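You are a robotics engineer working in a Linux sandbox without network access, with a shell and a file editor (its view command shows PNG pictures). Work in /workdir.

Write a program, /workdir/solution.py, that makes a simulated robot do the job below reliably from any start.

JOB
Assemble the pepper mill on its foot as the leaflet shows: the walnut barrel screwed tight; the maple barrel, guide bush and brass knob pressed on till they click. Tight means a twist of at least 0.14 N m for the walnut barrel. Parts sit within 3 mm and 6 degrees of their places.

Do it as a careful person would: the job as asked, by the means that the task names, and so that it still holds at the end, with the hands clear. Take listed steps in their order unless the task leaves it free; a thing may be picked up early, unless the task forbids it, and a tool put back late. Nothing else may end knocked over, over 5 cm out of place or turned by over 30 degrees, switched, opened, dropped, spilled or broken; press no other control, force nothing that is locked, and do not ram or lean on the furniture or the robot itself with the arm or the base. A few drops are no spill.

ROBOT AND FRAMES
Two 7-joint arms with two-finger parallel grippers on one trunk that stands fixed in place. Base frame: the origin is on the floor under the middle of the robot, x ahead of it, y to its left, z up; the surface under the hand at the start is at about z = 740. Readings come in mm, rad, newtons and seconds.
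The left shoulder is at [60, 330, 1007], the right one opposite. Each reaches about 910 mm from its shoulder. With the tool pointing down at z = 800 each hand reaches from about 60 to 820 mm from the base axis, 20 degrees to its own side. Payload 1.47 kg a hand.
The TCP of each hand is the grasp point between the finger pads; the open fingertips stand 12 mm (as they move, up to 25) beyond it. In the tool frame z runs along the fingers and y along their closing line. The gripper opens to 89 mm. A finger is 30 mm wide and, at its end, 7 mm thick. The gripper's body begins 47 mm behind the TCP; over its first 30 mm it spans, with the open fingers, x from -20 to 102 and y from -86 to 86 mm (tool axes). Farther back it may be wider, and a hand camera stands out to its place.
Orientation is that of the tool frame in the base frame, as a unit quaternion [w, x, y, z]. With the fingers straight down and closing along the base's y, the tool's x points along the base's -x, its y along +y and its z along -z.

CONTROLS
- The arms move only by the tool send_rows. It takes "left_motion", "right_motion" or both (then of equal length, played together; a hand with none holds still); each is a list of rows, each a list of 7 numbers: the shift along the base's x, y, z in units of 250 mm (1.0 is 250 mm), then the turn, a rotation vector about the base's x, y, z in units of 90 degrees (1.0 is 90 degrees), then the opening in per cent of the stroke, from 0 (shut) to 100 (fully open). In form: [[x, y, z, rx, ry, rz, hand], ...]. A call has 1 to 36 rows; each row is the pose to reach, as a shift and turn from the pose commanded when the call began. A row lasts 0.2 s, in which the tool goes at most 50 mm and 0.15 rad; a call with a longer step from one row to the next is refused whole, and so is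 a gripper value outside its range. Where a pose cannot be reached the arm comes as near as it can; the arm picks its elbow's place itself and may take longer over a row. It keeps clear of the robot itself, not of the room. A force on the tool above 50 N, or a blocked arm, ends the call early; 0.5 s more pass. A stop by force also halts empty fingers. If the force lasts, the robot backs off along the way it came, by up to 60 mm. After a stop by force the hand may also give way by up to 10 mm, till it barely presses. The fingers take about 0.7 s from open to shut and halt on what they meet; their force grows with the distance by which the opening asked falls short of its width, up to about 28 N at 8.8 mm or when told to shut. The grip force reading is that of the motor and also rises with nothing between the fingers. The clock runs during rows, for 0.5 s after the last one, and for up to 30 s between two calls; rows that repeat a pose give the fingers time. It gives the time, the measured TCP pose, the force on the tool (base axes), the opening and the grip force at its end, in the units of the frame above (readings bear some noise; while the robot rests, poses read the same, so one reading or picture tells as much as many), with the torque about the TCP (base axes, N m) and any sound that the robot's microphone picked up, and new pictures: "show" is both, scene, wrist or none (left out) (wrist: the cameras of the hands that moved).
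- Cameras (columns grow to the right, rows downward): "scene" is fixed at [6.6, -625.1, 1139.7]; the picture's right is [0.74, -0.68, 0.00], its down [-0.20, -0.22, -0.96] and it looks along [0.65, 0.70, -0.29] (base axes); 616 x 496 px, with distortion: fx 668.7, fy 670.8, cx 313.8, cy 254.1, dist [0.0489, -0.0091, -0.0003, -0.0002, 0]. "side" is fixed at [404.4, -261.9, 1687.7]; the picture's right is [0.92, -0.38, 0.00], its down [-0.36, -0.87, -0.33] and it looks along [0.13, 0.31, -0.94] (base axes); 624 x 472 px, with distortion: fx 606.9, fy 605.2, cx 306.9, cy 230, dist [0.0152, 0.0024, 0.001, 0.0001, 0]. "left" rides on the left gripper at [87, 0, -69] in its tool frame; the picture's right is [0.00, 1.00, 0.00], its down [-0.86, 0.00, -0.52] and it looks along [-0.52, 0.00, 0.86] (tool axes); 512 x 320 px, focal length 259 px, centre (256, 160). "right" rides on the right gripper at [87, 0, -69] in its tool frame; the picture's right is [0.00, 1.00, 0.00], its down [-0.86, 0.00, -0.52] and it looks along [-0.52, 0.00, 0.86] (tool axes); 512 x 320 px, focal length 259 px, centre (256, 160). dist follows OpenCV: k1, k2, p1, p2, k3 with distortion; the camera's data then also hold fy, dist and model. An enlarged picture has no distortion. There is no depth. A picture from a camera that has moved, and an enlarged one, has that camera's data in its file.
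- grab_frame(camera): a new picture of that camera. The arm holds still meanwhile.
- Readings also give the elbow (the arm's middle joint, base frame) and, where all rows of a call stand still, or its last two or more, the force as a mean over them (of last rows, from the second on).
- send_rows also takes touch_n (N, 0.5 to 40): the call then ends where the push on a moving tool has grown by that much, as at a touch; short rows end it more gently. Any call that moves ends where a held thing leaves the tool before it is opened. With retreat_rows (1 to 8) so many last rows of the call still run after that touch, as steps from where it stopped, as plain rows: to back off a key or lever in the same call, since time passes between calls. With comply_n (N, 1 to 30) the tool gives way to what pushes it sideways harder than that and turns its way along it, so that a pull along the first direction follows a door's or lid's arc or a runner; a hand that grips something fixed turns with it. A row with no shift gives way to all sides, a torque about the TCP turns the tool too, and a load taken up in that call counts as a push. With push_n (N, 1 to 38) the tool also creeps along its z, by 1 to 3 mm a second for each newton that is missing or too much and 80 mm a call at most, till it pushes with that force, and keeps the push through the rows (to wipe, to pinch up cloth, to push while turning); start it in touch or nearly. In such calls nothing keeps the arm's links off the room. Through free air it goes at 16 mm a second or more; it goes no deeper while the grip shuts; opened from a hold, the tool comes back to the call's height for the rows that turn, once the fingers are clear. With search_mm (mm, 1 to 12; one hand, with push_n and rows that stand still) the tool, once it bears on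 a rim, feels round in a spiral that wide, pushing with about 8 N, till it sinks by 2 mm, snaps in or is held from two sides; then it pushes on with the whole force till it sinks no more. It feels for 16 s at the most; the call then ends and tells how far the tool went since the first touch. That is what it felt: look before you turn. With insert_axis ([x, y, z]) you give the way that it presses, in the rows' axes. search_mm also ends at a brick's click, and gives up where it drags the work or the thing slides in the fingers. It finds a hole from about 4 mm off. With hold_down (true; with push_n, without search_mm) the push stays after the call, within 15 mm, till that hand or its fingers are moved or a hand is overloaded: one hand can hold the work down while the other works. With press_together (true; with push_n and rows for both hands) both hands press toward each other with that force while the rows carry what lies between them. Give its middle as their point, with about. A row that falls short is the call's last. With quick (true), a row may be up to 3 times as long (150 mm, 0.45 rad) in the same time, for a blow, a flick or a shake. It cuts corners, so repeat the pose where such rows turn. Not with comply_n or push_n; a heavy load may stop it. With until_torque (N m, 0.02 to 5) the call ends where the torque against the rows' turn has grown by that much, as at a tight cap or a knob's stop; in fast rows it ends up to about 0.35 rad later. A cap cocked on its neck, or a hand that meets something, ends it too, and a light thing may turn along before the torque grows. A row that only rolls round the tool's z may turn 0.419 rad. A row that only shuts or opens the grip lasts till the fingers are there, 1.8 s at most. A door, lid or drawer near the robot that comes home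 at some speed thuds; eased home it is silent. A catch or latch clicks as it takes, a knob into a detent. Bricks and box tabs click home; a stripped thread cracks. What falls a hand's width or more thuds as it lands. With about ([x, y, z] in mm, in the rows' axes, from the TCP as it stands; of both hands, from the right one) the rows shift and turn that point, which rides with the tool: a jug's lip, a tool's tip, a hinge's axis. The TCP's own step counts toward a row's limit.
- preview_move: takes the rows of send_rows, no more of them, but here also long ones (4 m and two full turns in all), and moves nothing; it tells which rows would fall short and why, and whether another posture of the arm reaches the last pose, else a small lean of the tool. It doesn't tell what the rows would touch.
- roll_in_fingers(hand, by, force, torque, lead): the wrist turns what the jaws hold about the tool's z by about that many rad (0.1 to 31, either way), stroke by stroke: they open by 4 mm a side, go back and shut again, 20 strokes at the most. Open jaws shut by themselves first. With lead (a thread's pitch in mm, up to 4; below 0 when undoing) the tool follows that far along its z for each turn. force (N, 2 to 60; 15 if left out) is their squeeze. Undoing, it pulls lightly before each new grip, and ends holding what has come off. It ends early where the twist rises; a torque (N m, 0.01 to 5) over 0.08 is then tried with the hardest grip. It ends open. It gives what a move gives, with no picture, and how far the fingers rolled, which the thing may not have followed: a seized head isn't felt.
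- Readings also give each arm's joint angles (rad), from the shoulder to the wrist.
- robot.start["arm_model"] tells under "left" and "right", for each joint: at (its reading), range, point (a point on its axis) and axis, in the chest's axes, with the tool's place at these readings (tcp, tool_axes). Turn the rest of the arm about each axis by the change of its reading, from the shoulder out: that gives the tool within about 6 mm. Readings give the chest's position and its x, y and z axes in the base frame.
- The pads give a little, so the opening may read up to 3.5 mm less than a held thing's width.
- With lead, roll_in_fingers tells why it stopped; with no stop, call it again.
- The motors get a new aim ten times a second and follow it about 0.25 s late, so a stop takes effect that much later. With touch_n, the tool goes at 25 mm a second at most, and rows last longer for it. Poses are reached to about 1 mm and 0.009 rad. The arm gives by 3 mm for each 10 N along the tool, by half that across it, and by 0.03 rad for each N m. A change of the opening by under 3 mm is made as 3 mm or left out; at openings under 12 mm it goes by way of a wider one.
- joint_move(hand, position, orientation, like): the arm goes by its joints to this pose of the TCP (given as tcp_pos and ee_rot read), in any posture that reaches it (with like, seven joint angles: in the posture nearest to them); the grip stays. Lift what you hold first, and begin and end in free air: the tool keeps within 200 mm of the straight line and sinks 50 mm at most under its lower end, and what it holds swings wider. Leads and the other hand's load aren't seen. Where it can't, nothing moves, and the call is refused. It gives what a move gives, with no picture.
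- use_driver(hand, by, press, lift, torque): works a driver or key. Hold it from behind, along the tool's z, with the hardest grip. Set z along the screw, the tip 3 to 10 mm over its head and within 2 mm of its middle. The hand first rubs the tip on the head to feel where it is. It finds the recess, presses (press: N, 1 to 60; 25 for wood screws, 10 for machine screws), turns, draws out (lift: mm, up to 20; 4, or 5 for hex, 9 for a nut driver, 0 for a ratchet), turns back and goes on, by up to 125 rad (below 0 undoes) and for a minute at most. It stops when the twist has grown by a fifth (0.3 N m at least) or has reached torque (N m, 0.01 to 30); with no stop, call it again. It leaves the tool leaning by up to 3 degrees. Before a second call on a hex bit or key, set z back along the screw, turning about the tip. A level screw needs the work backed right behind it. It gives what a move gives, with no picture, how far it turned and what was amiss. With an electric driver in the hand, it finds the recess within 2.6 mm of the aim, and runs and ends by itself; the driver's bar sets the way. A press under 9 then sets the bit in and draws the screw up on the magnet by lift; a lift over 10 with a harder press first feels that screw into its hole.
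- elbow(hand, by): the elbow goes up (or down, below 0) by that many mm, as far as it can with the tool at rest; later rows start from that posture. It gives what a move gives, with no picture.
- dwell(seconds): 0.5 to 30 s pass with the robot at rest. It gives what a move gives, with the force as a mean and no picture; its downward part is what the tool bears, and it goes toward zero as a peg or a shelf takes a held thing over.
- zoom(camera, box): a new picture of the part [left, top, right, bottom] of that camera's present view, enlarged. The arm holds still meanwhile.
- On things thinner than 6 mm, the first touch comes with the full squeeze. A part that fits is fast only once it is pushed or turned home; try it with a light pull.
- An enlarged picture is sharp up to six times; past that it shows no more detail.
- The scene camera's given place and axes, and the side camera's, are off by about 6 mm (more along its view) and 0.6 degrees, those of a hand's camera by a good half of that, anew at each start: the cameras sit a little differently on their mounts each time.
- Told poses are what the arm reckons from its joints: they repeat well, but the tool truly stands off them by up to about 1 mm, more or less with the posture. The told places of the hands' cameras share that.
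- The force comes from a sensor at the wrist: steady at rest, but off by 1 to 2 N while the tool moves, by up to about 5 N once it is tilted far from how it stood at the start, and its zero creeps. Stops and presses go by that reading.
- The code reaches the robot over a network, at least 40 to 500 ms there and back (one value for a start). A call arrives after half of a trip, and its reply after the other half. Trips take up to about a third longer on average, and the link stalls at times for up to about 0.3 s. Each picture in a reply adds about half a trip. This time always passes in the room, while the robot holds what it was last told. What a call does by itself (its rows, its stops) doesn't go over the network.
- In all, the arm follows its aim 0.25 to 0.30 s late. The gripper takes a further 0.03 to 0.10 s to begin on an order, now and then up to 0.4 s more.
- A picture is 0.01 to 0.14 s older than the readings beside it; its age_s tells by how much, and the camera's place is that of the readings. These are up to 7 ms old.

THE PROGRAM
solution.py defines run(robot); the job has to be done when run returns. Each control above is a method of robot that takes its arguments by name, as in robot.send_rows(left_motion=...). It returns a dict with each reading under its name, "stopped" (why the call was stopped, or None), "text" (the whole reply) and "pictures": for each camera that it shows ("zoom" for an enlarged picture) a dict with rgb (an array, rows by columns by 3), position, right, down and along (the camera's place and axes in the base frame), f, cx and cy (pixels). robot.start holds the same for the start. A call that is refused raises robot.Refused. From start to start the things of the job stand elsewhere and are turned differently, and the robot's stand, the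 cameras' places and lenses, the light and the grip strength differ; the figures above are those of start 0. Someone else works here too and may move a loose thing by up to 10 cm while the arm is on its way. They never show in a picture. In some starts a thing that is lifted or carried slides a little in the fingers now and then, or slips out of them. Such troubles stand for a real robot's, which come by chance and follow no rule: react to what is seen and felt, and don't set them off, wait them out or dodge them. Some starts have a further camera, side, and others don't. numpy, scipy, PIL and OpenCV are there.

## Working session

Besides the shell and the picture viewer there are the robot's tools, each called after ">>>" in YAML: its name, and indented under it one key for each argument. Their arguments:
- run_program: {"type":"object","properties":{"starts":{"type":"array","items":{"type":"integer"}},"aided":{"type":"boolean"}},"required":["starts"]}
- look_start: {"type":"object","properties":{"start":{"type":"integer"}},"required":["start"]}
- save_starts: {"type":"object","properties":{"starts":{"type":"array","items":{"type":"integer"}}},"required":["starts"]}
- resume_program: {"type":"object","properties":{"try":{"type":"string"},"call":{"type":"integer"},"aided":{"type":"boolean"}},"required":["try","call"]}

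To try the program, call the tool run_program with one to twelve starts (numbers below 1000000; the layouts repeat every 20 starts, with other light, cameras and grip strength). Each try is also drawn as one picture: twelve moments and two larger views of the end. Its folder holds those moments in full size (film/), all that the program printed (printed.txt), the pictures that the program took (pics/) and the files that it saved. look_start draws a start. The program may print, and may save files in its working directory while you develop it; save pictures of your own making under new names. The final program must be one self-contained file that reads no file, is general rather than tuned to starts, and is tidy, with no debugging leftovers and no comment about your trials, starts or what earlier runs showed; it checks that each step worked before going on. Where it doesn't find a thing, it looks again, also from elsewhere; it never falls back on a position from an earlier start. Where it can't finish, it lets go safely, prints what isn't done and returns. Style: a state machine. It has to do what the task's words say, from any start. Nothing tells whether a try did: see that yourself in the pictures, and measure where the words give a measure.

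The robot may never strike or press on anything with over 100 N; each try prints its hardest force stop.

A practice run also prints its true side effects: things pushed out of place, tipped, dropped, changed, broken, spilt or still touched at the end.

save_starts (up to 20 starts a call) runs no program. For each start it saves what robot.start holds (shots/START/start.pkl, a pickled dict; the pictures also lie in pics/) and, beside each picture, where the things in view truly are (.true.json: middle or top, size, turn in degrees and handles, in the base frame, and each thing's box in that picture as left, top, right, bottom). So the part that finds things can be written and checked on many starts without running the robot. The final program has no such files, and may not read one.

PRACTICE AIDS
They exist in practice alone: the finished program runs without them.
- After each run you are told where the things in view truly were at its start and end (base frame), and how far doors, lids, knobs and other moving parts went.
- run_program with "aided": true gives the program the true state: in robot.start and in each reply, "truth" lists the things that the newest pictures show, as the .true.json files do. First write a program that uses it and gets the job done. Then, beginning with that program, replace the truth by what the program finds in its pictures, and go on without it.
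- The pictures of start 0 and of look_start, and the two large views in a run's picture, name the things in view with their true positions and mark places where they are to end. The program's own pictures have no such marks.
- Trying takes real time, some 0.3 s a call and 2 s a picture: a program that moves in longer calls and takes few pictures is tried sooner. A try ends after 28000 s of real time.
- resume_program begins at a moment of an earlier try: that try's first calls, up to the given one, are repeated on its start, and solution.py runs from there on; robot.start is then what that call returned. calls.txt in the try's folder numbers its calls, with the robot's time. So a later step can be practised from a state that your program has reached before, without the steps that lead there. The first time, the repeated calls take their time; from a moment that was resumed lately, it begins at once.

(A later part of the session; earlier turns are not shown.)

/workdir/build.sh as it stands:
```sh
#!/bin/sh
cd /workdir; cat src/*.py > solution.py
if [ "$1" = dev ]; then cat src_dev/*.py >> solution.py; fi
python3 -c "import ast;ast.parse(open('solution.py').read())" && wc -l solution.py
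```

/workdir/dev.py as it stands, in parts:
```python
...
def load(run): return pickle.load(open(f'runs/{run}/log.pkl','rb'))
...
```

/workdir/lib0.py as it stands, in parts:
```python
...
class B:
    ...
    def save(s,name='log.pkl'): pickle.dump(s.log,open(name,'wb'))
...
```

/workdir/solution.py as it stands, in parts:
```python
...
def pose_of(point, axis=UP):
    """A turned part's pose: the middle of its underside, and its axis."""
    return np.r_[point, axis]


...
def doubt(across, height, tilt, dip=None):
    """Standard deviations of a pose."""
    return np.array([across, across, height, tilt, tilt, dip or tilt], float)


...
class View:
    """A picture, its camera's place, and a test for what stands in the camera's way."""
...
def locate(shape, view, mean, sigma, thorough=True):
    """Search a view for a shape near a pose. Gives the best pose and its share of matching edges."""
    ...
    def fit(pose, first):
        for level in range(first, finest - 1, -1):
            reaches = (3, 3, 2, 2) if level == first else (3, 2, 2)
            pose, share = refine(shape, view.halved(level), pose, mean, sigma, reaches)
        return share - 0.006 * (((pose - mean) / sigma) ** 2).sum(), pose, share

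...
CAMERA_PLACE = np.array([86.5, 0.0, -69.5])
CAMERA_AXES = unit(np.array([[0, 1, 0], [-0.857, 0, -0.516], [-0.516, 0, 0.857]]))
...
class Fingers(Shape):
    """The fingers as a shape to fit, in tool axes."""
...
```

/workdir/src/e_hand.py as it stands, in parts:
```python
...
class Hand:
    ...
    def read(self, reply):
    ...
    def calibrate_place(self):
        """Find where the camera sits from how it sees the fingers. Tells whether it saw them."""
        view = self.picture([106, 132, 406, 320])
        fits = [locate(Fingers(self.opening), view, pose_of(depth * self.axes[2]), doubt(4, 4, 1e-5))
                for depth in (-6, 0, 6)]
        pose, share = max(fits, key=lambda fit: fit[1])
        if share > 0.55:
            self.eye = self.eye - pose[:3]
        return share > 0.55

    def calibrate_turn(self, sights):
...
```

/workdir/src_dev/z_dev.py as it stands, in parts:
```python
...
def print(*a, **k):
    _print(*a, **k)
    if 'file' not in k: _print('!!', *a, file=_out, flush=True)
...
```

```bash
cd /workdir; cat mont.py | head -20; python3 -c "
from PIL import Image
import glob
fs=sorted(glob.glob('runs/039_start227/pics/*_zoom.png'))
ims=[Image.open(f).convert('RGB') for f in fs]
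print([i.size for i in ims])
W=512;H=330
M=Image.new('RGB',(W*3,H*2))
for k,i in enumerate(ims):
    i.thumbnail((W,H)); M.paste(i,((k%3)*W,(k//3)*H))
M.save('tmp/m227.png')
"; cat runs/039_start227/pics/012_zoom.json; cat src/c_vision.py
```

```text
import sys
from PIL import Image
def mont(files, out, cols=2, scale=1.0):
    ims=[Image.open(f).convert('RGB') if isinstance(f,str) else f for f in files]
    w=max(i.width for i in ims); h=max(i.height for i in ims)
    rows=(len(ims)+cols-1)//cols
    M=Image.new('RGB',(w*cols,h*rows))
    for k,i in enumerate(ims): M.paste(i,((k%cols)*w,(k//cols)*h))
    if scale!=1: M=M.resize((int(M.width*scale),int(M.height*scale)),Image.LANCZOS)
    M.save(out)
if __name__=='__main__':
    mont(sys.argv[4:],sys.argv[1],int(sys.argv[2]),float(sys.argv[3]))
[(512, 320), (512, 320), (512, 320), (512, 320), (512, 320), (512, 320)]
{"position": [369.8, -6.1, 1034.7], "right": [0.0005, 1.0, -0.0005], "down": [0.8595, -0.0001, 0.511], "along": [0.511, -0.0007, -0.8595], "f": 440.7, "cx": 256.0, "cy": 47.7, "age_s": 0.099}

# ---------------------------------------------------------------- geometry and edge fitting

def unit(v):
    return v / np.linalg.norm(v, axis=-1, keepdims=True)


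def turn_by(rotvec):
    return Rotation.from_rotvec(rotvec).as_matrix()


def turn_onto(start, end):
    """The least rotation that takes one unit vector to another."""
    swing = np.cross(start, end) + [0, 1e-12, 0]
    return turn_by(unit(swing) * np.arctan2(np.linalg.norm(swing), start @ end))


def pose_of(point, axis=UP):
    """A turned part's pose: the middle of its underside, and its axis."""
    return np.r_[point, axis]


def lean(pose):
    return turn_onto(UP, pose[3:])


def swung(pose, height, axis):
    """The pose with another axis, turned about the point at a height on the old one."""
    return pose_of(pose[:3] + height * (pose[3:] - axis), axis)


def doubt(across, height, tilt, dip=None):
    """Standard deviations of a pose."""
    return np.array([across, across, height, tilt, tilt, dip or tilt], float)


class Shape:
    """A turned body, given by closed outlines that run up their outer side.

    Only its span of heights is fitted. rough tells how far the real edges may lie off the outlines.
    """

    def __init__(self, loops, span=(-np.inf, np.inf), rough=0.06):
        self.rough = rough
        loops = [np.array(loop, float) for loop in loops]
        self.a = np.vstack(loops)
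        self.b = np.vstack([np.roll(loop, -1, 0) for loop in loops])
        before = np.vstack([np.roll(loop, 1, 0) for loop in loops])
        self.normal = unit((self.b - self.a) @ [[0, -1], [1, 0]])
        self.normal_before = unit((self.a - before) @ [[0, -1], [1, 0]])
        self.crease = (self.normal * self.normal_before).sum(1) < np.cos(np.radians(38))
        self.bottom, self.top = np.clip(span, self.a[:, 1].min(), self.a[:, 1].max())
        self.radius = self.a[(self.a[:, 1] >= self.bottom) & (self.a[:, 1] <= self.top), 0].max()

    def middle(self, pose):
        return pose[:3] + pose[3:] * (self.top + self.bottom) / 2

    def flipped(self, pose):
        return swung(pose, (self.top + self.bottom) / 2, -pose[3:])

    def lowest(self, pose):
        """The height of its lowest point."""
        return pose[2] + min((self.a @ [-np.hypot(*pose[3:5]), pose[5]]).min(), 0)

    def resting(self, spot, axis):
        """Its pose when it rests with its middle over a spot and its axis turned so."""
        pose = pose_of(np.zeros(3), axis)
        return pose_of(spot - np.r_[self.middle(pose)[:2], self.lowest(pose)], axis)

    def hull(self, pose):
        """Points on the ends of the cylinder round the span."""
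        phi = np.arange(16) * np.pi / 8
        ring = self.radius * np.c_[np.cos(phi), np.sin(phi), 0 * phi]
        return np.vstack([ring + self.bottom * UP, ring + self.top * UP]) @ lean(pose).T + pose[:3]

    def hides(self, points, eye):
        """Which of the points the body hides from the eye (all in its own frame)."""
        way = unit(eye - points)
        nr, nz = self.normal.T
        rest = (self.normal * self.a).sum(1) - nz * points[:, 2:]
        qa = nr ** 2 * (way[:, :2] ** 2).sum(1)[:, None] - (nz * way[:, 2:]) ** 2 + 1e-12
        qb = nr ** 2 * (points[:, :2] * way[:, :2]).sum(1)[:, None] + rest * nz * way[:, 2:]
        qc = nr ** 2 * (points[:, :2] ** 2).sum(1)[:, None] - rest ** 2
        root = np.sqrt(np.maximum(qb ** 2 - qa * qc, 0))
        side = self.b - self.a
        hidden = np.zeros(len(points), bool)
        for t in ((root - qb) / qa, (-root - qb) / qa):
            dr = np.hypot(points[:, :1] + t * way[:, :1], points[:, 1:2] + t * way[:, 1:2]) - self.a[:, 0]
            dz = points[:, 2:] + t * way[:, 2:] - self.a[:, 1]
            along = (dr * side[:, 0] + dz * side[:, 1]) / (side ** 2).sum(1)
            hidden |= ((t > 0.1) & (abs(dr * nr + dz * nz) < 1e-3) & (along >= 0) & (along <= 1)).any(1)
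        return hidden

    def edges(self, eye, step):
        """Points and tangents of the silhouettes and creases that the eye sees."""
        reach, bearing = np.hypot(eye[0], eye[1]), np.arctan2(eye[1], eye[0])
        rows = []
        for a, b, n, m, crease in zip(self.a, self.b, self.normal, self.normal_before, self.crease):
            count = int(2 * np.pi * a[0] / step)
            phi = (np.arange(count) + 0.5) * 2 * np.pi / max(count, 1)
            front = [k[0] * (reach * np.cos(phi) - a[0]) + k[1] * (eye[2] - a[1]) > 0 for k in (n, m)]
            phi = phi[(front[0] != front[1]) | (crease & front[0])]
            rows.append(np.c_[phi, np.tile([*a, *unit(n + m), 0, 0, 1], (len(phi), 1))])
            if abs(n[0]) > 0.01 and max(a[0], b[0]) > 0:
                cos = (n[0] * a[0] - n[1] * (eye[2] - a[1])) / (n[0] * reach)
                count = int(np.linalg.norm(b - a) / step + 0.5)
                if abs(cos) < 1 and count:
                    line = a + (np.arange(count)[:, None] + 0.5) / count * (b - a)
                    for phi in (np.arccos(cos), -np.arccos(cos)):
                        rows.append(np.c_[np.full(count, phi), line, np.tile([*n, *unit(b - a), 0], (count, 1))])
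        rows = np.vstack(rows)
        phi, r, z, nr, nz, tr, tz, tphi = rows[(rows[:, 2] >= self.bottom) & (rows[:, 2] <= self.top)].T
        c, s = np.cos(phi + bearing), np.sin(phi + bearing)
        points = np.c_[r * c, r * s, z]
        tangents = np.c_[tr * c - tphi * s, tr * s + tphi * c, tz]
        seen = ~self.hides(points + 0.04 * np.c_[nr * c, nr * s, nz], eye)
        return points[seen], tangents[seen]


def height_of(name):
    return max(z for _, z in OUTLINES[name])


def shape_of(name):
    span = (0, 45) if name == 'shaft' else (-np.inf, np.inf)
    return Shape([OUTLINES[name]], span, 0.2 if name in ('coil', 'knob') else 0.06)


def stack_of(heights, span=(-np.inf, np.inf)):
    return Shape([np.array(OUTLINES[name]) + [0, height] for name, height in heights.items()], span)


class View:
    """A picture, its camera's place, and a test for what stands in the camera's way."""

    def __init__(self, image, eye, axes, focal, centre, blocked=None):
        self.image, self.eye, self.axes, self.focal, self.centre = image, eye, axes, focal, np.array(centre)
        self.blocked = blocked or (lambda points: np.zeros(len(points), bool))
        self.size = np.array(image.shape[1::-1])
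        self.smooth = cv2.GaussianBlur(image, (0, 0), 0.9)
        self.gx, self.gy = (cv2.Sobel(self.smooth, cv2.CV_32F, *d, ksize=1, scale=0.5) for d in ((1, 0), (0, 1)))
        self.faint = max(1.6 * float(np.median(np.linalg.norm(np.dstack([self.gx, self.gy]), axis=2))), 0.008)
        self._half = self._maps = None

    def behind(self, shape, pose):
        """This view, with what the shape at that pose hides left out as well."""
        turn = lean(pose)

        def blocked(points):
            return self.blocked(points) | shape.hides((points - pose[:3]) @ turn, (self.eye - pose[:3]) @ turn)
        return View(self.image, self.eye, self.axes, self.focal, self.centre, blocked)

    def halved(self, times):
        if times == 0:
            return self
        if self._half is None:
            image = cv2.resize(self.image, None, fx=0.5, fy=0.5, interpolation=cv2.INTER_AREA)
            self._half = View(image, self.eye, self.axes, self.focal / 2, (self.centre - 0.5) / 2, self.blocked)
        return self._half.halved(times - 1)

    def project(self, points):
        d = (points - self.eye) @ self.axes.T
        return self.focal * d[..., :2] / d[..., 2:] + self.centre

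    def ray(self, pixels):
        d = (np.asarray(pixels, float) - self.centre) / self.focal
        return d @ self.axes[:2] + self.axes[2]

    def on_level(self, pixels, z):
        ray = self.ray(pixels)
        return self.eye + ray * (z - self.eye[2]) / ray[..., 2:]

    def mm_per_pixel(self, point):
        return max((point - self.eye) @ self.axes[2], 20.0) / self.focal

    def inside(self, pixels, margin=3):
        return ((pixels > margin) & (pixels < self.size - 1 - margin)).all(-1)

    def sample(self, pixels):
        pixels = pixels.astype(np.float32)
        return cv2.remap(self.smooth, pixels[..., 0], pixels[..., 1], cv2.INTER_LINEAR, borderMode=cv2.BORDER_REPLICATE)

    def trace(self, points, tangents):
        """Pixels and normals of edge points, their drawn length, and how they move with the points."""
        pixels = self.project(points)
        depth = (points - self.eye) @ self.axes[2]
        slope = (self.focal * self.axes[:2] - (pixels - self.centre)[:, :, None] * self.axes[2]) / depth[:, None, None]
        drawn = np.einsum('nij,nj->ni', slope, tangents)
        length = np.linalg.norm(drawn, axis=1) + 1e-9
        normals = drawn[:, ::-1] * [1, -1] / length[:, None]
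        return pixels, normals, length * depth / self.focal, np.einsum('ni,nij->nj', normals, slope)

    def nearest_edges(self, pixels, normals, reach):
        """Offset of the likeliest edge along each normal, and its strength from 0 to 1."""
        k = np.arange(-reach - 2, reach + 3.0)
        line = pixels[:, None] + k[:, None] * normals[:, None]
        sideways = (normals[:, ::-1] * [1, -1])[:, None]
        colour = sum(self.sample(line + j * sideways) for j in (-1.5, 0, 1.5)) / 3
        rise = np.linalg.norm(colour[:, 2:] - colour[:, :-2], axis=2) / 2
        left, mid, right = rise[:, :-2], rise[:, 1:-1], rise[:, 2:]
        strength = mid ** 2 / (mid ** 2 + self.faint ** 2) * ((mid >= left) & (mid > right))
        offset = k[2:-2] + 0.5 * (right - left) / np.maximum(2 * mid - left - right, 1e-6)
        best = np.arange(len(pixels)), (strength * mid ** 0.25 * np.exp(-(k[2:-2] / reach) ** 2)).argmax(1)
        return np.clip(offset[best], -reach, reach), strength[best]

    def shift_scores(self, pixels, normals, weights, reach):
        """How well the edge points match, for each whole shift of up to reach pixels."""
        if self._maps is None:
            self._maps = []
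            for angle in np.arange(12) * np.pi / 12:
                c, s = np.cos(angle), np.sin(angle)
                across = np.linalg.norm(c * self.gx + s * self.gy, axis=2)
                rise = np.maximum(across - 1.5 * np.linalg.norm(c * self.gy - s * self.gx, axis=2), 0)
                self._maps.append((rise / (rise + 1.5 * self.faint)).astype(np.float32))
        total = np.zeros((2 * reach + 1, 2 * reach + 1), np.float32)
        bins = np.rint(np.arctan2(normals[:, 1], normals[:, 0]) * 12 / np.pi).astype(int) % 12
        for (u, v), k, weight in zip(np.rint(pixels).astype(int) - reach, bins, weights):
            part = self._maps[k][max(v, 0):max(v + 2 * reach + 1, 0), max(u, 0):max(u + 2 * reach + 1, 0)]
            total[max(-v, 0):max(-v, 0) + part.shape[0], max(-u, 0):max(-u, 0) + part.shape[1]] += weight * part
        return total / max(weights.sum(), 1e-9)


def edges_of(shape, pose, view, spacing):
    turn = lean(pose)
    points, tangents = shape.edges((view.eye - pose[:3]) @ turn, spacing * view.mm_per_pixel(pose[:3]))
    return points @ turn.T + pose[:3], tangents @ turn.T


def visible_edges(shape, pose, view, spacing=4.0):
    points, tangents = edges_of(shape, pose, view, spacing)
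    free = ~view.blocked(points)
    return points[free], tangents[free]


def matched(view, points, tangents, reach):
    """Edge points in the picture with their offsets, robust weights, slopes and the share that matches."""
    pixels, normals, length, slope = view.trace(points, tangents)
    keep = view.inside(pixels)
    if keep.sum() < 6:
        return points[:0], np.zeros(0), np.zeros(0), slope[:0], 0.0
    offset, strength = view.nearest_edges(pixels[keep], normals[keep], reach)
    weight = length[keep] * strength * np.maximum(1 - (offset / (reach + 0.3)) ** 2, 0) ** 2
    share = weight.sum() / length[keep].sum()
    return points[keep], offset, weight * 120 / max(length[keep].sum(), 30), slope[keep], share


def refine(shape, view, pose, mean, sigma, reaches):
    """Pull a pose onto the edges in a view. Gives the pose and the share of its edges that match."""
    share = 0.0
    for reach in reaches:
        points, offset, weight, slope, share = matched(view, *visible_edges(shape, pose, view), reach)
        jacobian = np.c_[slope, np.cross(np.cross(points - pose[:3], slope), pose[3:])]
        pose = pose + np.linalg.solve(np.diag(sigma ** -2.0) + jacobian.T @ (weight[:, None] * jacobian),
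                                      (mean - pose) / sigma ** 2 + jacobian.T @ (weight * offset))
        pose[3:] = unit(pose[3:])
    return pose, share


def peaks(scores, count):
    rows, columns = np.nonzero(scores == cv2.dilate(scores, np.ones((5, 5), np.uint8)))
    order = np.argsort(-scores[rows, columns])[:count]
    return np.c_[columns[order], rows[order]]


def locate(shape, view, mean, sigma, thorough=True):
    """Search a view for a shape near a pose. Gives the best pose and its share of matching edges."""
    middle = shape.middle(mean)
    width = max(2 * shape.radius, 14) / view.mm_per_pixel(middle)
    finest = int(np.clip(np.log2(1.5 * shape.rough / view.mm_per_pixel(middle)), 0, 2))
    top = int(np.clip(np.log2(width / 44), finest, 2))
    coarse = view.halved(top)
    pixels, normals, length, _ = coarse.trace(*visible_edges(shape, mean, coarse, 2.0))
    reach = int(min(3 * sigma[:3].max() / coarse.mm_per_pixel(middle), 60)) + 2
    grid = np.stack(np.meshgrid(*[np.arange(-reach, reach + 1)] * 2), -1)
    rays = unit(coarse.ray(coarse.project(middle) + grid))
    depth = (rays * (middle - view.eye) / sigma[:3] ** 2).sum(-1) / (rays ** 2 / sigma[:3] ** 2).sum(-1)
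    shifts = view.eye + rays * depth[..., None] - middle
    scores = coarse.shift_scores(pixels, normals, length, reach) - 0.006 * ((shifts / sigma[:3]) ** 2).sum(-1)

    def fit(pose, first):
        for level in range(first, finest - 1, -1):
            reaches = (3, 3, 2, 2) if level == first else (3, 2, 2)
            pose, share = refine(shape, view.halved(level), pose, mean, sigma, reaches)
        return share - 0.006 * (((pose - mean) / sigma) ** 2).sum(), pose, share

    starts = [mean + np.r_[shifts[v, u], 0, 0, 0] for u, v in peaks(scores.astype(np.float32), 4)]
    fits = [fit(pose, top) for pose in starts] + [fit(pose, max(top - 1, finest)) for pose in (mean, starts[0])]
    _, best, share = max(fits, key=lambda found: found[0])
    if thorough and share < 0.8:
        step = 3 * view.halved(finest).mm_per_pixel(middle)
        deeper = (middle - view.eye) * min(step / max(shape.radius, (shape.top - shape.bottom) / 2), 0.03)
        hops = (deeper, step * view.axes[1], step * view.axes[0])
        fits += [fit(np.r_[best[:3] + sign * hop, mean[3:]], finest) for hop in hops for sign in (1, -1)]
    return max(fits, key=lambda found: found[0])[1:]
```

View /workdir/tmp/m227.png

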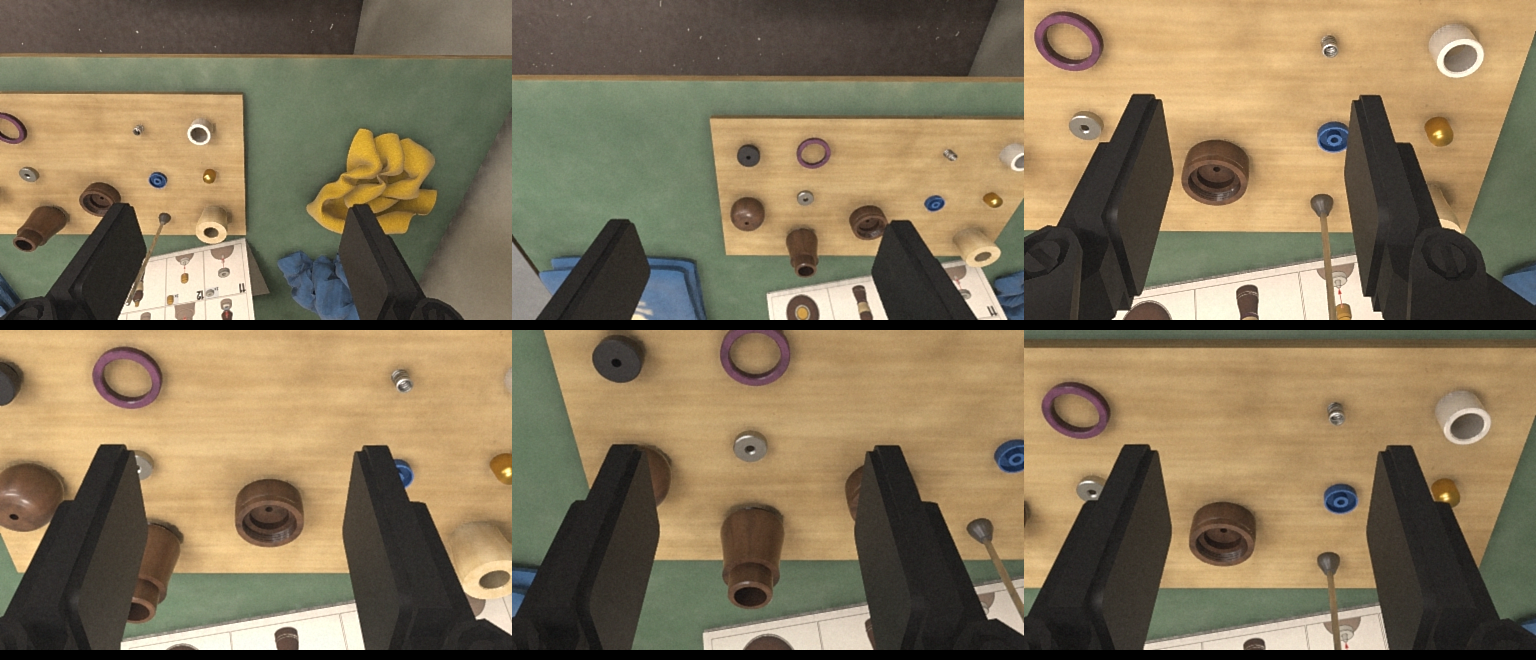

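```bash
cd /workdir; cat > tmp/f227.py <<'E'
import sys, json, numpy as np, cv2
sys.path.insert(0,'.')
from solution import *
from PIL import Image
def view_of(f):
    j=json.load(open(f.replace('.png','.json')))
    im=np.log(np.array(Image.open(f).convert('RGB')).astype(np.float32)+40)
    return View(im,CAMERA_PLACE,CAMERA_AXES,j['f'],(j['cx']-.5,j['cy']-.5))
out=[]
for n in (8,12,15,17):
    f=f'runs/039_start227/pics/{n:03d}_zoom.png'
    v=view_of(f)
    for sg in (4,7):
      for d in (-12,-6,0,6):
        p,s=locate(Fingers(50),v,pose_of(d*CAMERA_AXES[2]),doubt(sg,sg,1e-5))
        print(n,sg,d,np.round(p[:3],2),round(s,2))
E
python3 tmp/f227.py
```

```text
8 4 -12 [ 3.12 -6.67 -0.05] 0.57
8 4 -6 [ 1.64 -6.18  1.81] 0.96
8 4 0 [ 1.64 -6.18  1.82] 0.96
8 4 6 [ 1.64 -6.18  1.82] 0.96
8 7 -12 [ 3.1  -6.67 -0.01] 0.57
8 7 -6 [ 1.64 -6.18  1.82] 0.96
8 7 0 [ 1.64 -6.18  1.82] 0.96
8 7 6 [ 1.64 -6.18  1.82] 0.96
12 4 -12 [  7.27  -2.76 -13.12] 0.87
12 4 -6 [ 4.28 -4.5  -9.77] 0.48
12 4 0 [-1.07  1.31 -5.34] 0.45
12 4 6 [-4.67  3.1   0.94] 0.4
12 7 -12 [  7.27  -2.76 -13.12] 0.87
12 7 -6 [ 4.3  -4.49 -9.76] 0.47
12 7 0 [-1.06  1.31 -5.34] 0.45
12 7 6 [-4.67  3.1   0.93] 0.4
15 4 -12 [  7.29  -2.82 -13.11] 0.86
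15 4 -6 [  5.24  -3.57 -10.77] 0.53
15 4 0 [-1.08  1.28 -3.36] 0.44
15 4 6 [-4.65  3.    1.09] 0.38
15 7 -12 [  7.3   -2.82 -13.11] 0.86
15 7 -6 [  5.27  -3.56 -10.81] 0.53
15 7 0 [ -9.59  12.7  -14.87] 0.49
15 7 6 [-4.63  3.04 -1.97] 0.4
17 4 -12 [  7.29  -2.79 -13.06] 0.91
17 4 -6 [ 7.25 -2.81 -5.6 ] 0.48
17 4 0 [-0.55 -7.26 -3.44] 0.42
17 4 6 [-4.61  3.05  0.75] 0.43
17 7 -12 [  7.29  -2.79 -13.06] 0.91
17 7 -6 [ 7.25 -2.81 -5.6 ] 0.48
17 7 0 [-0.55 -7.26 -3.44] 0.42
17 7 6 [-4.6   3.05  0.74] 0.43
```

```bash
cd /workdir; grep -h "calibrate_place\|eye" runs/033_*/trace.txt | head -60
```

```text
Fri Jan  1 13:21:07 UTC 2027 applied coil/deadband/screw fixes (hold_mill + screw states)
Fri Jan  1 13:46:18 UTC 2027 ed.py = sub/between edit helpers. Part.rest added; press while held; tighten() creep (after until_torque stop the arm springs BACK, torque reverses). Never lift a part that is in its press fit (lifts mill)
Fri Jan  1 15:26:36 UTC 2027 bench.py (collect sights of runs; show()), cmp.py RUNS (old vs new locate), refit.py PART RUNS (outline BA)
Controller = min-norm IK (ctl.py simulates it); j3 drifts -> reset with joint_move like j3=0. Wall left of robot in layout 16 (elbow y>500 hits). calls.py RUN a b, lasttruth.py RUN part, slips.py, elbows.py
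Decision: NO timing tricks around slips (task forbids waiting out/dodging); only short low carry + real recovery.
REWRITE (after run 022): pose = 6-vector (origin, axis); states sight_mill->pick->carry->aim->lower; search/put_down for fallen parts; old code kept in tmp/src_v020. Coil: gentle grip (width-3.5) throws it less. Reach: 300<|TCP-274*z - shoulder|<700.
d_survey rewritten (sightings with axes), next: e_hand, f_job
e_hand rewritten, next: f_job
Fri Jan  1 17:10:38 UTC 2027 f_board.py written (Tracker, Board); old f_job in tmp/f_job_old.py; next g_job.py
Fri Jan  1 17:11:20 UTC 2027 g_moves.py, first half of h_job.py written
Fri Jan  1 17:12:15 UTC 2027 h_job.py complete (untested); next: z_dev.py update, test aided
dev conf: src_dev/y_conf.py RESUME=(run, call, index among states at that call) (states.pkl; only for non-resumed runs), DROPS={(part,state):((dx,dy,dz),roll)}
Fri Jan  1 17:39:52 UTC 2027 run 023 (11,12 aided) OK with rewrite
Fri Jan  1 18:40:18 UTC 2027 run 024 (10,13,16,19,1,5 aided) all OK by final heights
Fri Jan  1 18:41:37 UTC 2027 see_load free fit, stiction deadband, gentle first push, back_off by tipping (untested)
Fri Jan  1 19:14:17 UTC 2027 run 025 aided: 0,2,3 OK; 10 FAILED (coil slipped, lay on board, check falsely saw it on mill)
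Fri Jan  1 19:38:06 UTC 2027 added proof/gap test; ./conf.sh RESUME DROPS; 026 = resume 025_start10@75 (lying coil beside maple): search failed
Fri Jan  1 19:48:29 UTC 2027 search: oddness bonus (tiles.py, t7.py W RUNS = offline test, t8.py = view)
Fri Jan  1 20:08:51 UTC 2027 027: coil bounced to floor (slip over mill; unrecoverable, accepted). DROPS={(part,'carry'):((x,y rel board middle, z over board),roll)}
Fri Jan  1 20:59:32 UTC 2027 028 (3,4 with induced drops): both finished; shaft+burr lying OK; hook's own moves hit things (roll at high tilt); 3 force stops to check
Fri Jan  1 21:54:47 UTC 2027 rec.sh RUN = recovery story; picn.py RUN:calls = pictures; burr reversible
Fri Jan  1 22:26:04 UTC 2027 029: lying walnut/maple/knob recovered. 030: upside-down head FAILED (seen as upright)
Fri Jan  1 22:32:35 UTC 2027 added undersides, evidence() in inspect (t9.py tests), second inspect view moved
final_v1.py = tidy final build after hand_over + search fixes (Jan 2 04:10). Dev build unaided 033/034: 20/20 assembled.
  #24 calibrate_turn right [560.76   5.88 754.74] eye [ 1.03  1.86 -4.29] turn [ 0.15 -0.08 -0.2 ]
  #33 calibrate_turn left [560.78   4.78 755.23] eye [-1.1 -0.  -3.6] turn [ 0.19 -0.14  0.12]
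  #24 calibrate_turn right [586.42   6.77 754.32] eye [-1.51 -1.34  2.12] turn [ 0.28 -0.17  0.16]
  #33 calibrate_turn left [586.67   6.15 756.02] eye [-3.5   1.21 11.46] turn [ 0.01  0.12 -0.17]
  #28 calibrate_turn right [660.12   5.13 753.12] eye [-0.32 -1.94  2.08] turn [ 0.03 -0.21  0.54]
  #37 calibrate_turn left [659.72   4.91 754.82] eye [ 0.27  2.17 -0.87] turn [-0.32  0.27  0.25]
  #24 calibrate_turn right [616.68  57.19 757.67] eye [-2.61  2.16  7.11] turn [-0.05 -0.29 -0.28]
  #33 calibrate_turn left [617.75  55.53 755.53] eye [ 2.   -2.18  2.09] turn [ 0.09 -0.12  0.3 ]
  #24 calibrate_turn right [563.59 105.24 753.93] eye [ 2.18  0.82 -2.16] turn [-0.57  0.05 -0.18]
  #33 calibrate_turn left [564.02 104.15 756.19] eye [ 0.46  6.25 -1.01] turn [ 0.27 -0.03  0.38]
  #28 calibrate_turn right [601.58 -45.31 754.44] eye [ 2.24 -1.15 -3.14] turn [ 0.51 -0.16 -0.27]
  #37 calibrate_turn left [602.45 -45.07 756.08] eye [ 1.72  1.25 -1.43] turn [ 0.01 -0.29 -0.13]
  #24 calibrate_turn right [616.94  53.8  753.45] eye [ 2.14 -0.52 -3.08] turn [ 0.2   0.08 -0.18]
  #33 calibrate_turn left [617.26  52.21 756.1 ] eye [ 0.03  4.36 -3.89] turn [-0.18 -0.11  0.13]
  #24 calibrate_turn right [600.25 104.81 753.28] eye [1.1  2.32 3.32] turn [ 0.26 -0.04 -0.23]
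  #33 calibrate_turn left [599.65 105.68 754.93] eye [-0.76 -0.71  0.52] turn [-0.11  0.   -0.15]
```

```bash
cd /workdir; cat > tmp/fall.py <<'E'
import sys, json, glob, time, numpy as np, cv2
sys.path.insert(0,'.')
from solution import *
from PIL import Image
from multiprocessing import Pool
def view_of(f):
    j=json.load(open(f.replace('.png','.json')))
    im=np.log(np.array(Image.open(f).convert('RGB')).astype(np.float32)+40)
    return View(im,CAMERA_PLACE,CAMERA_AXES,j['f'],(j['cx']-.5,j['cy']-.5))
def one(f):
    v=view_of(f); t=time.process_time()
    fits=[locate(Fingers(50),v,pose_of(d*CAMERA_AXES[2]),doubt(4,4,1e-5)) for d in range(-24,25,4)]
    p,s=max(fits,key=lambda x:x[1])
    good=sum(np.linalg.norm(q[:3]-p[:3])<0.8 for q,_ in fits)
    wrong=max([x for q,x in fits if np.linalg.norm(q[:3]-p[:3])>=0.8]+[0])
    return f,np.round(CAMERA_AXES@p[:3],1),round(s,2),good,round(wrong,2),round(time.process_time()-t,1)
fs=[]
for r in sorted(glob.glob('runs/03[349]_*')):
    for j in sorted(glob.glob(r+'/pics/0[012]*_zoom.json')):
        d=json.load(open(j))
        if abs(d['f']-440.7)<1 and abs(d['cy']-47.7)<1 and abs(d['cx']-256)<.5: fs.append(j.replace('.json','.png'))
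print(len(fs))
with Pool(4) as P:
    R=P.map(one,fs)
for r in R: print(r[0][5:18],r[0][-12:-9],*r[1:])
print(np.array([r[1] for r in R]).std(0))
E
nproc; OMP_NUM_THREADS=1 python3 tmp/fall.py
```

```text
2
62
033_start21/p 008 [ 0.5 -3.1  2.6] 0.95 5 0.45 0.3
033_start21/p 012 [-1.9 -1.5  4.2] 0.93 5 0.43 0.3
033_start26/p 008 [ -1.5   3.2 -11.5] 0.93 3 0.61 0.3
033_start26/p 012 [ 2.  -0.5 -2.3] 0.94 4 0.5 0.3
033_start27/p 008 [-2.3  0.3  1.1] 0.85 4 0.55 0.3
033_start27/p 012 [ 2.8  0.4 -1.7] 0.86 4 0.5 0.3
033_start28/p 008 [ 2.8  2.5 -0.7] 0.98 5 0.45 0.3
033_start28/p 012 [ -2.6   2.8 -10.5] 0.88 3 0.59 0.3
033_start29/p 009 [-5.3 -0.2  1.2] 0.86 4 0.46 0.3
033_start29/p 013 [-2.   0.9  2.9] 0.91 5 0.42 0.3
033_start31/p 008 [-1.4  0.1  2.3] 0.97 4 0.61 0.3
033_start31/p 012 [ 1.5 -0.   3.9] 0.86 5 0.53 0.3
033_start32/p 008 [-4.4 -2.2  3.4] 0.97 5 0.44 0.3
033_start32/p 012 [0.5 0.4 3.7] 0.89 5 0.51 0.3
033_start33/p 008 [ 0.3 -0.4 -0.9] 0.95 4 0.6 0.3
033_start33/p 012 [-2.3  2.6 -2.2] 0.82 4 0.56 0.3
034_start34/p 008 [ 0.8 -0.2 -2.4] 0.95 4 0.51 0.3
034_start34/p 012 [1.2 1.8 5.9] 0.92 5 0.49 0.3
034_start35/p 008 [-0.1 -2.   6.4] 0.94 4 0.62 0.3
034_start35/p 012 [-0.3 -0.8  7. ] 0.87 4 0.62 0.3
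034_start36/p 008 [-5.  -0.2  1.8] 0.95 4 0.53 0.3
034_start36/p 012 [2.1 2.  5.1] 0.91 4 0.44 0.3
034_start37/p 008 [-1.   2.6  0.6] 0.95 3 0.52 0.3
034_start37/p 012 [ 2.3  3.2 -2.8] 0.94 4 0.56 0.3
034_start38/p 008 [-1.1 -1.9  0.5] 0.99 4 0.54 0.3
034_start38/p 012 [ 0.6 -2.3 -1.7] 0.93 6 0.43 0.3
034_start39/p 008 [3.8 0.  3.1] 0.96 5 0.43 0.3
034_start39/p 012 [-1.5 -0.  -1.4] 0.81 5 0.4 0.3
034_start40/p 008 [ 3.   3.9 -0.8] 0.95 5 0.41 0.3
034_start40/p 012 [ 1.7 -1.1 -5. ] 0.93 4 0.63 0.3
034_start42/p 009 [1.9 4.7 4.8] 0.96 4 0.47 0.3
034_start42/p 013 [ 3.6 -4.8 -0.8] 0.87 5 0.47 0.3
034_start43/p 008 [ 2.6  3.7 -4.6] 0.93 5 0.41 0.3
034_start43/p 012 [-2.5 -0.4 -2.6] 0.87 4 0.54 0.3
034_start44/p 008 [ 2.4  3.6 -1.1] 0.82 4 0.51 0.4
034_start44/p 012 [-0.1 -4.1  1.9] 0.94 4 0.57 0.4
034_start45/p 009 [ 2.8 -2.7  1.9] 0.98 4 0.6 0.3
034_start45/p 013 [1.7 1.5 8.7] 0.95 5 0.47 0.3
034_start50/p 008 [ 1.5 -0.1  2.7] 0.97 5 0.49 0.4
034_start50/p 012 [-1.6  1.3 -2.6] 0.81 4 0.48 0.4
039_start101/ 008 [-1.9  3.   1.8] 0.85 3 0.56 0.3
039_start101/ 012 [-0.2  2.2  4.2] 0.93 5 0.52 0.3
039_start122/ 008 [ 4.6 -0.3  6.9] 0.98 5 0.64 0.4
039_start122/ 012 [ 2.1  1.  -2.2] 0.78 4 0.56 0.4
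039_start143/ 009 [4.2 2.9 1.3] 0.97 4 0.59 0.3
039_start143/ 013 [-0.9 -0.1 -8.4] 0.87 3 0.49 0.3
039_start164/ 008 [-2.  -0.2  3.1] 0.94 5 0.51 0.4
039_start164/ 012 [-2.  -2.8  0.8] 0.92 5 0.5 0.4
039_start185/ 008 [ 2.7  0.3 -3.3] 0.84 5 0.45 0.4
039_start185/ 012 [-4.9  1.4  3.1] 0.92 5 0.48 0.4
039_start206/ 008 [-1.   1.1  1.3] 0.98 4 0.53 0.4
039_start206/ 012 [ 1.2 -0.9  4.6] 0.85 5 0.58 0.4
039_start227/ 008 [-6.2 -2.3  0.7] 0.96 5 0.57 0.4
039_start227/ 012 [ -2.8   0.5 -15. ] 0.87 3 0.53 0.4
039_start227/ 015 [ -2.8   0.5 -15. ] 0.86 3 0.46 0.4
039_start227/ 017 [ -2.8   0.5 -14.9] 0.91 4 0.51 0.4
039_start248/ 009 [-2.1  2.   0.4] 0.94 5 0.64 0.4
039_start248/ 013 [ 2.8 -1.9 -1.4] 0.92 4 0.65 0.4
039_start269/ 008 [-0.3 -0.8 -6.6] 0.97 4 0.51 0.4
039_start269/ 012 [-1.8  0.9 -0.9] 0.94 4 0.65 0.4
039_start290/ 008 [-3.6  3.4 -5.3] 0.94 3 0.52 0.4
039_start290/ 012 [-2.7  1.   3.4] 0.93 5 0.48 0.4
[2.54529672 2.03635276 5.15350244]
```

```bash
cd /workdir; python3 - <<'E'
p='src/e_hand.py'; s=open(p).read()
a='''                for depth in (-6, 0, 6)]
        pose, share = max(fits, key=lambda fit: fit[1])
        if share > 0.55:
            self.eye = self.eye - pose[:3]
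        return share > 0.55
'''
b='''                for depth in range(-24, 25, 4)]
        pose, share = max(fits, key=lambda fit: fit[1])
        if share > 0.7:
            self.eye = self.eye - pose[:3]
        return share > 0.7
'''
assert a in s
open(p,'w').write(s.replace(a,b))
E
./build.sh; diff solution.py final_v1.py; sed -n 40,135p src/h_job.py
```

```text
1590 solution.py
804c804
<                 for depth in range(-24, 25, 4)]
---
>                 for depth in (-6, 0, 6)]
806c806
<         if share > 0.7:
---
>         if share > 0.55:
808c808
<         return share > 0.7
---
>         return share > 0.55

    def run(self):
        state = self.find_board
        while state:
            try:
                state = state() if self.tries <= MOST_TRIES else self.give_up()
            except (*MISHAPS, self.robot.Refused) as trouble:
                self.note(trouble)
                state = self.recover
            except Stuck as trouble:
                print(f'Stuck: {trouble}')
                state = self.give_up

    def note(self, trouble):
        print(f'Setback: {trouble}')
        self.doubtful = self.tries > 0 or isinstance(trouble, Slipped)
        self.tries += 1
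        if isinstance(trouble, Slipped):
            self.last_seen, self.proof = pose_of(self.hand.pos), SURE
            self.in_mill = np.linalg.norm((self.hand.pos - self.board.mill)[:2]) < 40
        elif not isinstance(trouble, Lost) and self.pick_rot is not None:
            self.shunned.append((self.hand, self.pick_rot))
            self.in_vain = self.in_vain[:-1]

    def next_step(self):
        if not self.name:
            return self.finish
        if self.in_mill:
            return self.return_to_mill
        return self.choose if self.name in self.board.loose and not self.doubtful else self.search

    # ------------------------------------------------------------ states that find things

    def find_board(self):
        views = []
        for station in (None, (330, 140), (480, 200), (400, 380)):
            for hand in self.hands:
                if station:
                    place = np.array([station[0], station[1] * hand.sign, 1090])
                    hand.move(place, hand.downward(place))
                views.append(hand.look())
                if not station:
                    with suppress(self.robot.Refused):
                        hand.swing(hand.downward(hand.aim))
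            corners = board_in(views, BOARD_HEIGHT)
            if corners is not None and cv2.contourArea(corners) > 105000:
                self.board.corners, self.board.middle = corners, corners.mean(0).astype(float)
                return self.find_fingers
        raise Stuck('the board is not to be seen')

    def find_fingers(self):
        for hand in self.hands:
            self.work_with(hand)
            hand.asked = 50
            for dx, dy in ((-180, 30), (-160, 110), (-210, -30)):
                place = np.r_[self.board.middle + [dx, dy * hand.sign], 965]
                self.travel(hand, place, hand.downward(place))
                if hand.calibrate_place():
                    break
            else:
                raise Stuck(f'the {hand.side} camera does not show its fingers')
        return self.survey

    def survey(self):
        """Look over both halves of the board, from other places too while something is missing."""
        board, found = self.board, {}
        top = max(height + height_of(name) for name, height in board.built.items() if name != 'shaft')
        top = min(top, max(self.part.home, height_of('foot'))) if self.in_mill else top
        wanted = {name: (shape_of(name), PARTS[name].tint) for name in PARTS if name not in board.built}
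        wanted['foot'] = stack_of(board.built, (0, top)), PARTS['foot'].tint if top < 30 and not self.in_mill else None
        if self.in_mill:
            del wanted[self.name]
        for dx, dy in ((-90, 110), (-50, 10), (-130, 170)):
            for hand in (self.hand, self.other):
                self.work_with(hand)
                centre = board.middle + [0, dy * hand.sign]
                place = np.r_[centre + [dx, 0], 1030]
                self.travel(hand, place, hand.downward(place))
                view = hand.look(np.array([[*centre + (x, y), BOARD_HEIGHT + 0.25 * (x + 140)]
                                           for x, y in product((-140, 140), (-170, 170))]))
                for name, (score, pose) in things_in(view, wanted, board.corners).items():
                    found[name] = best_of([found.get(name, (0,)), (score - 0.001 * abs(pose[1] - centre[1]), pose)])
            if wanted.keys() - {self.name} <= found.keys():
                break
        if 'foot' not in found:
            raise Stuck('the mill foot cannot be found')
        board.loose = {name: pose_of(np.r_[pose[:2], board.floor(pose[None])]) for name, (_, pose) in found.items()}
        board.mill = board.loose.pop('foot')[:3]
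        return self.calibrate

    def calibrate(self):
        """Let each camera see the foot from four places, to learn how it is turned on its mount."""
        board, rot, shape = self.board, attitude(0, 10), shape_of('foot')
        while self.uncalibrated:
            hand, sights = self.uncalibrated[-1], []
            self.work_with(hand)
```

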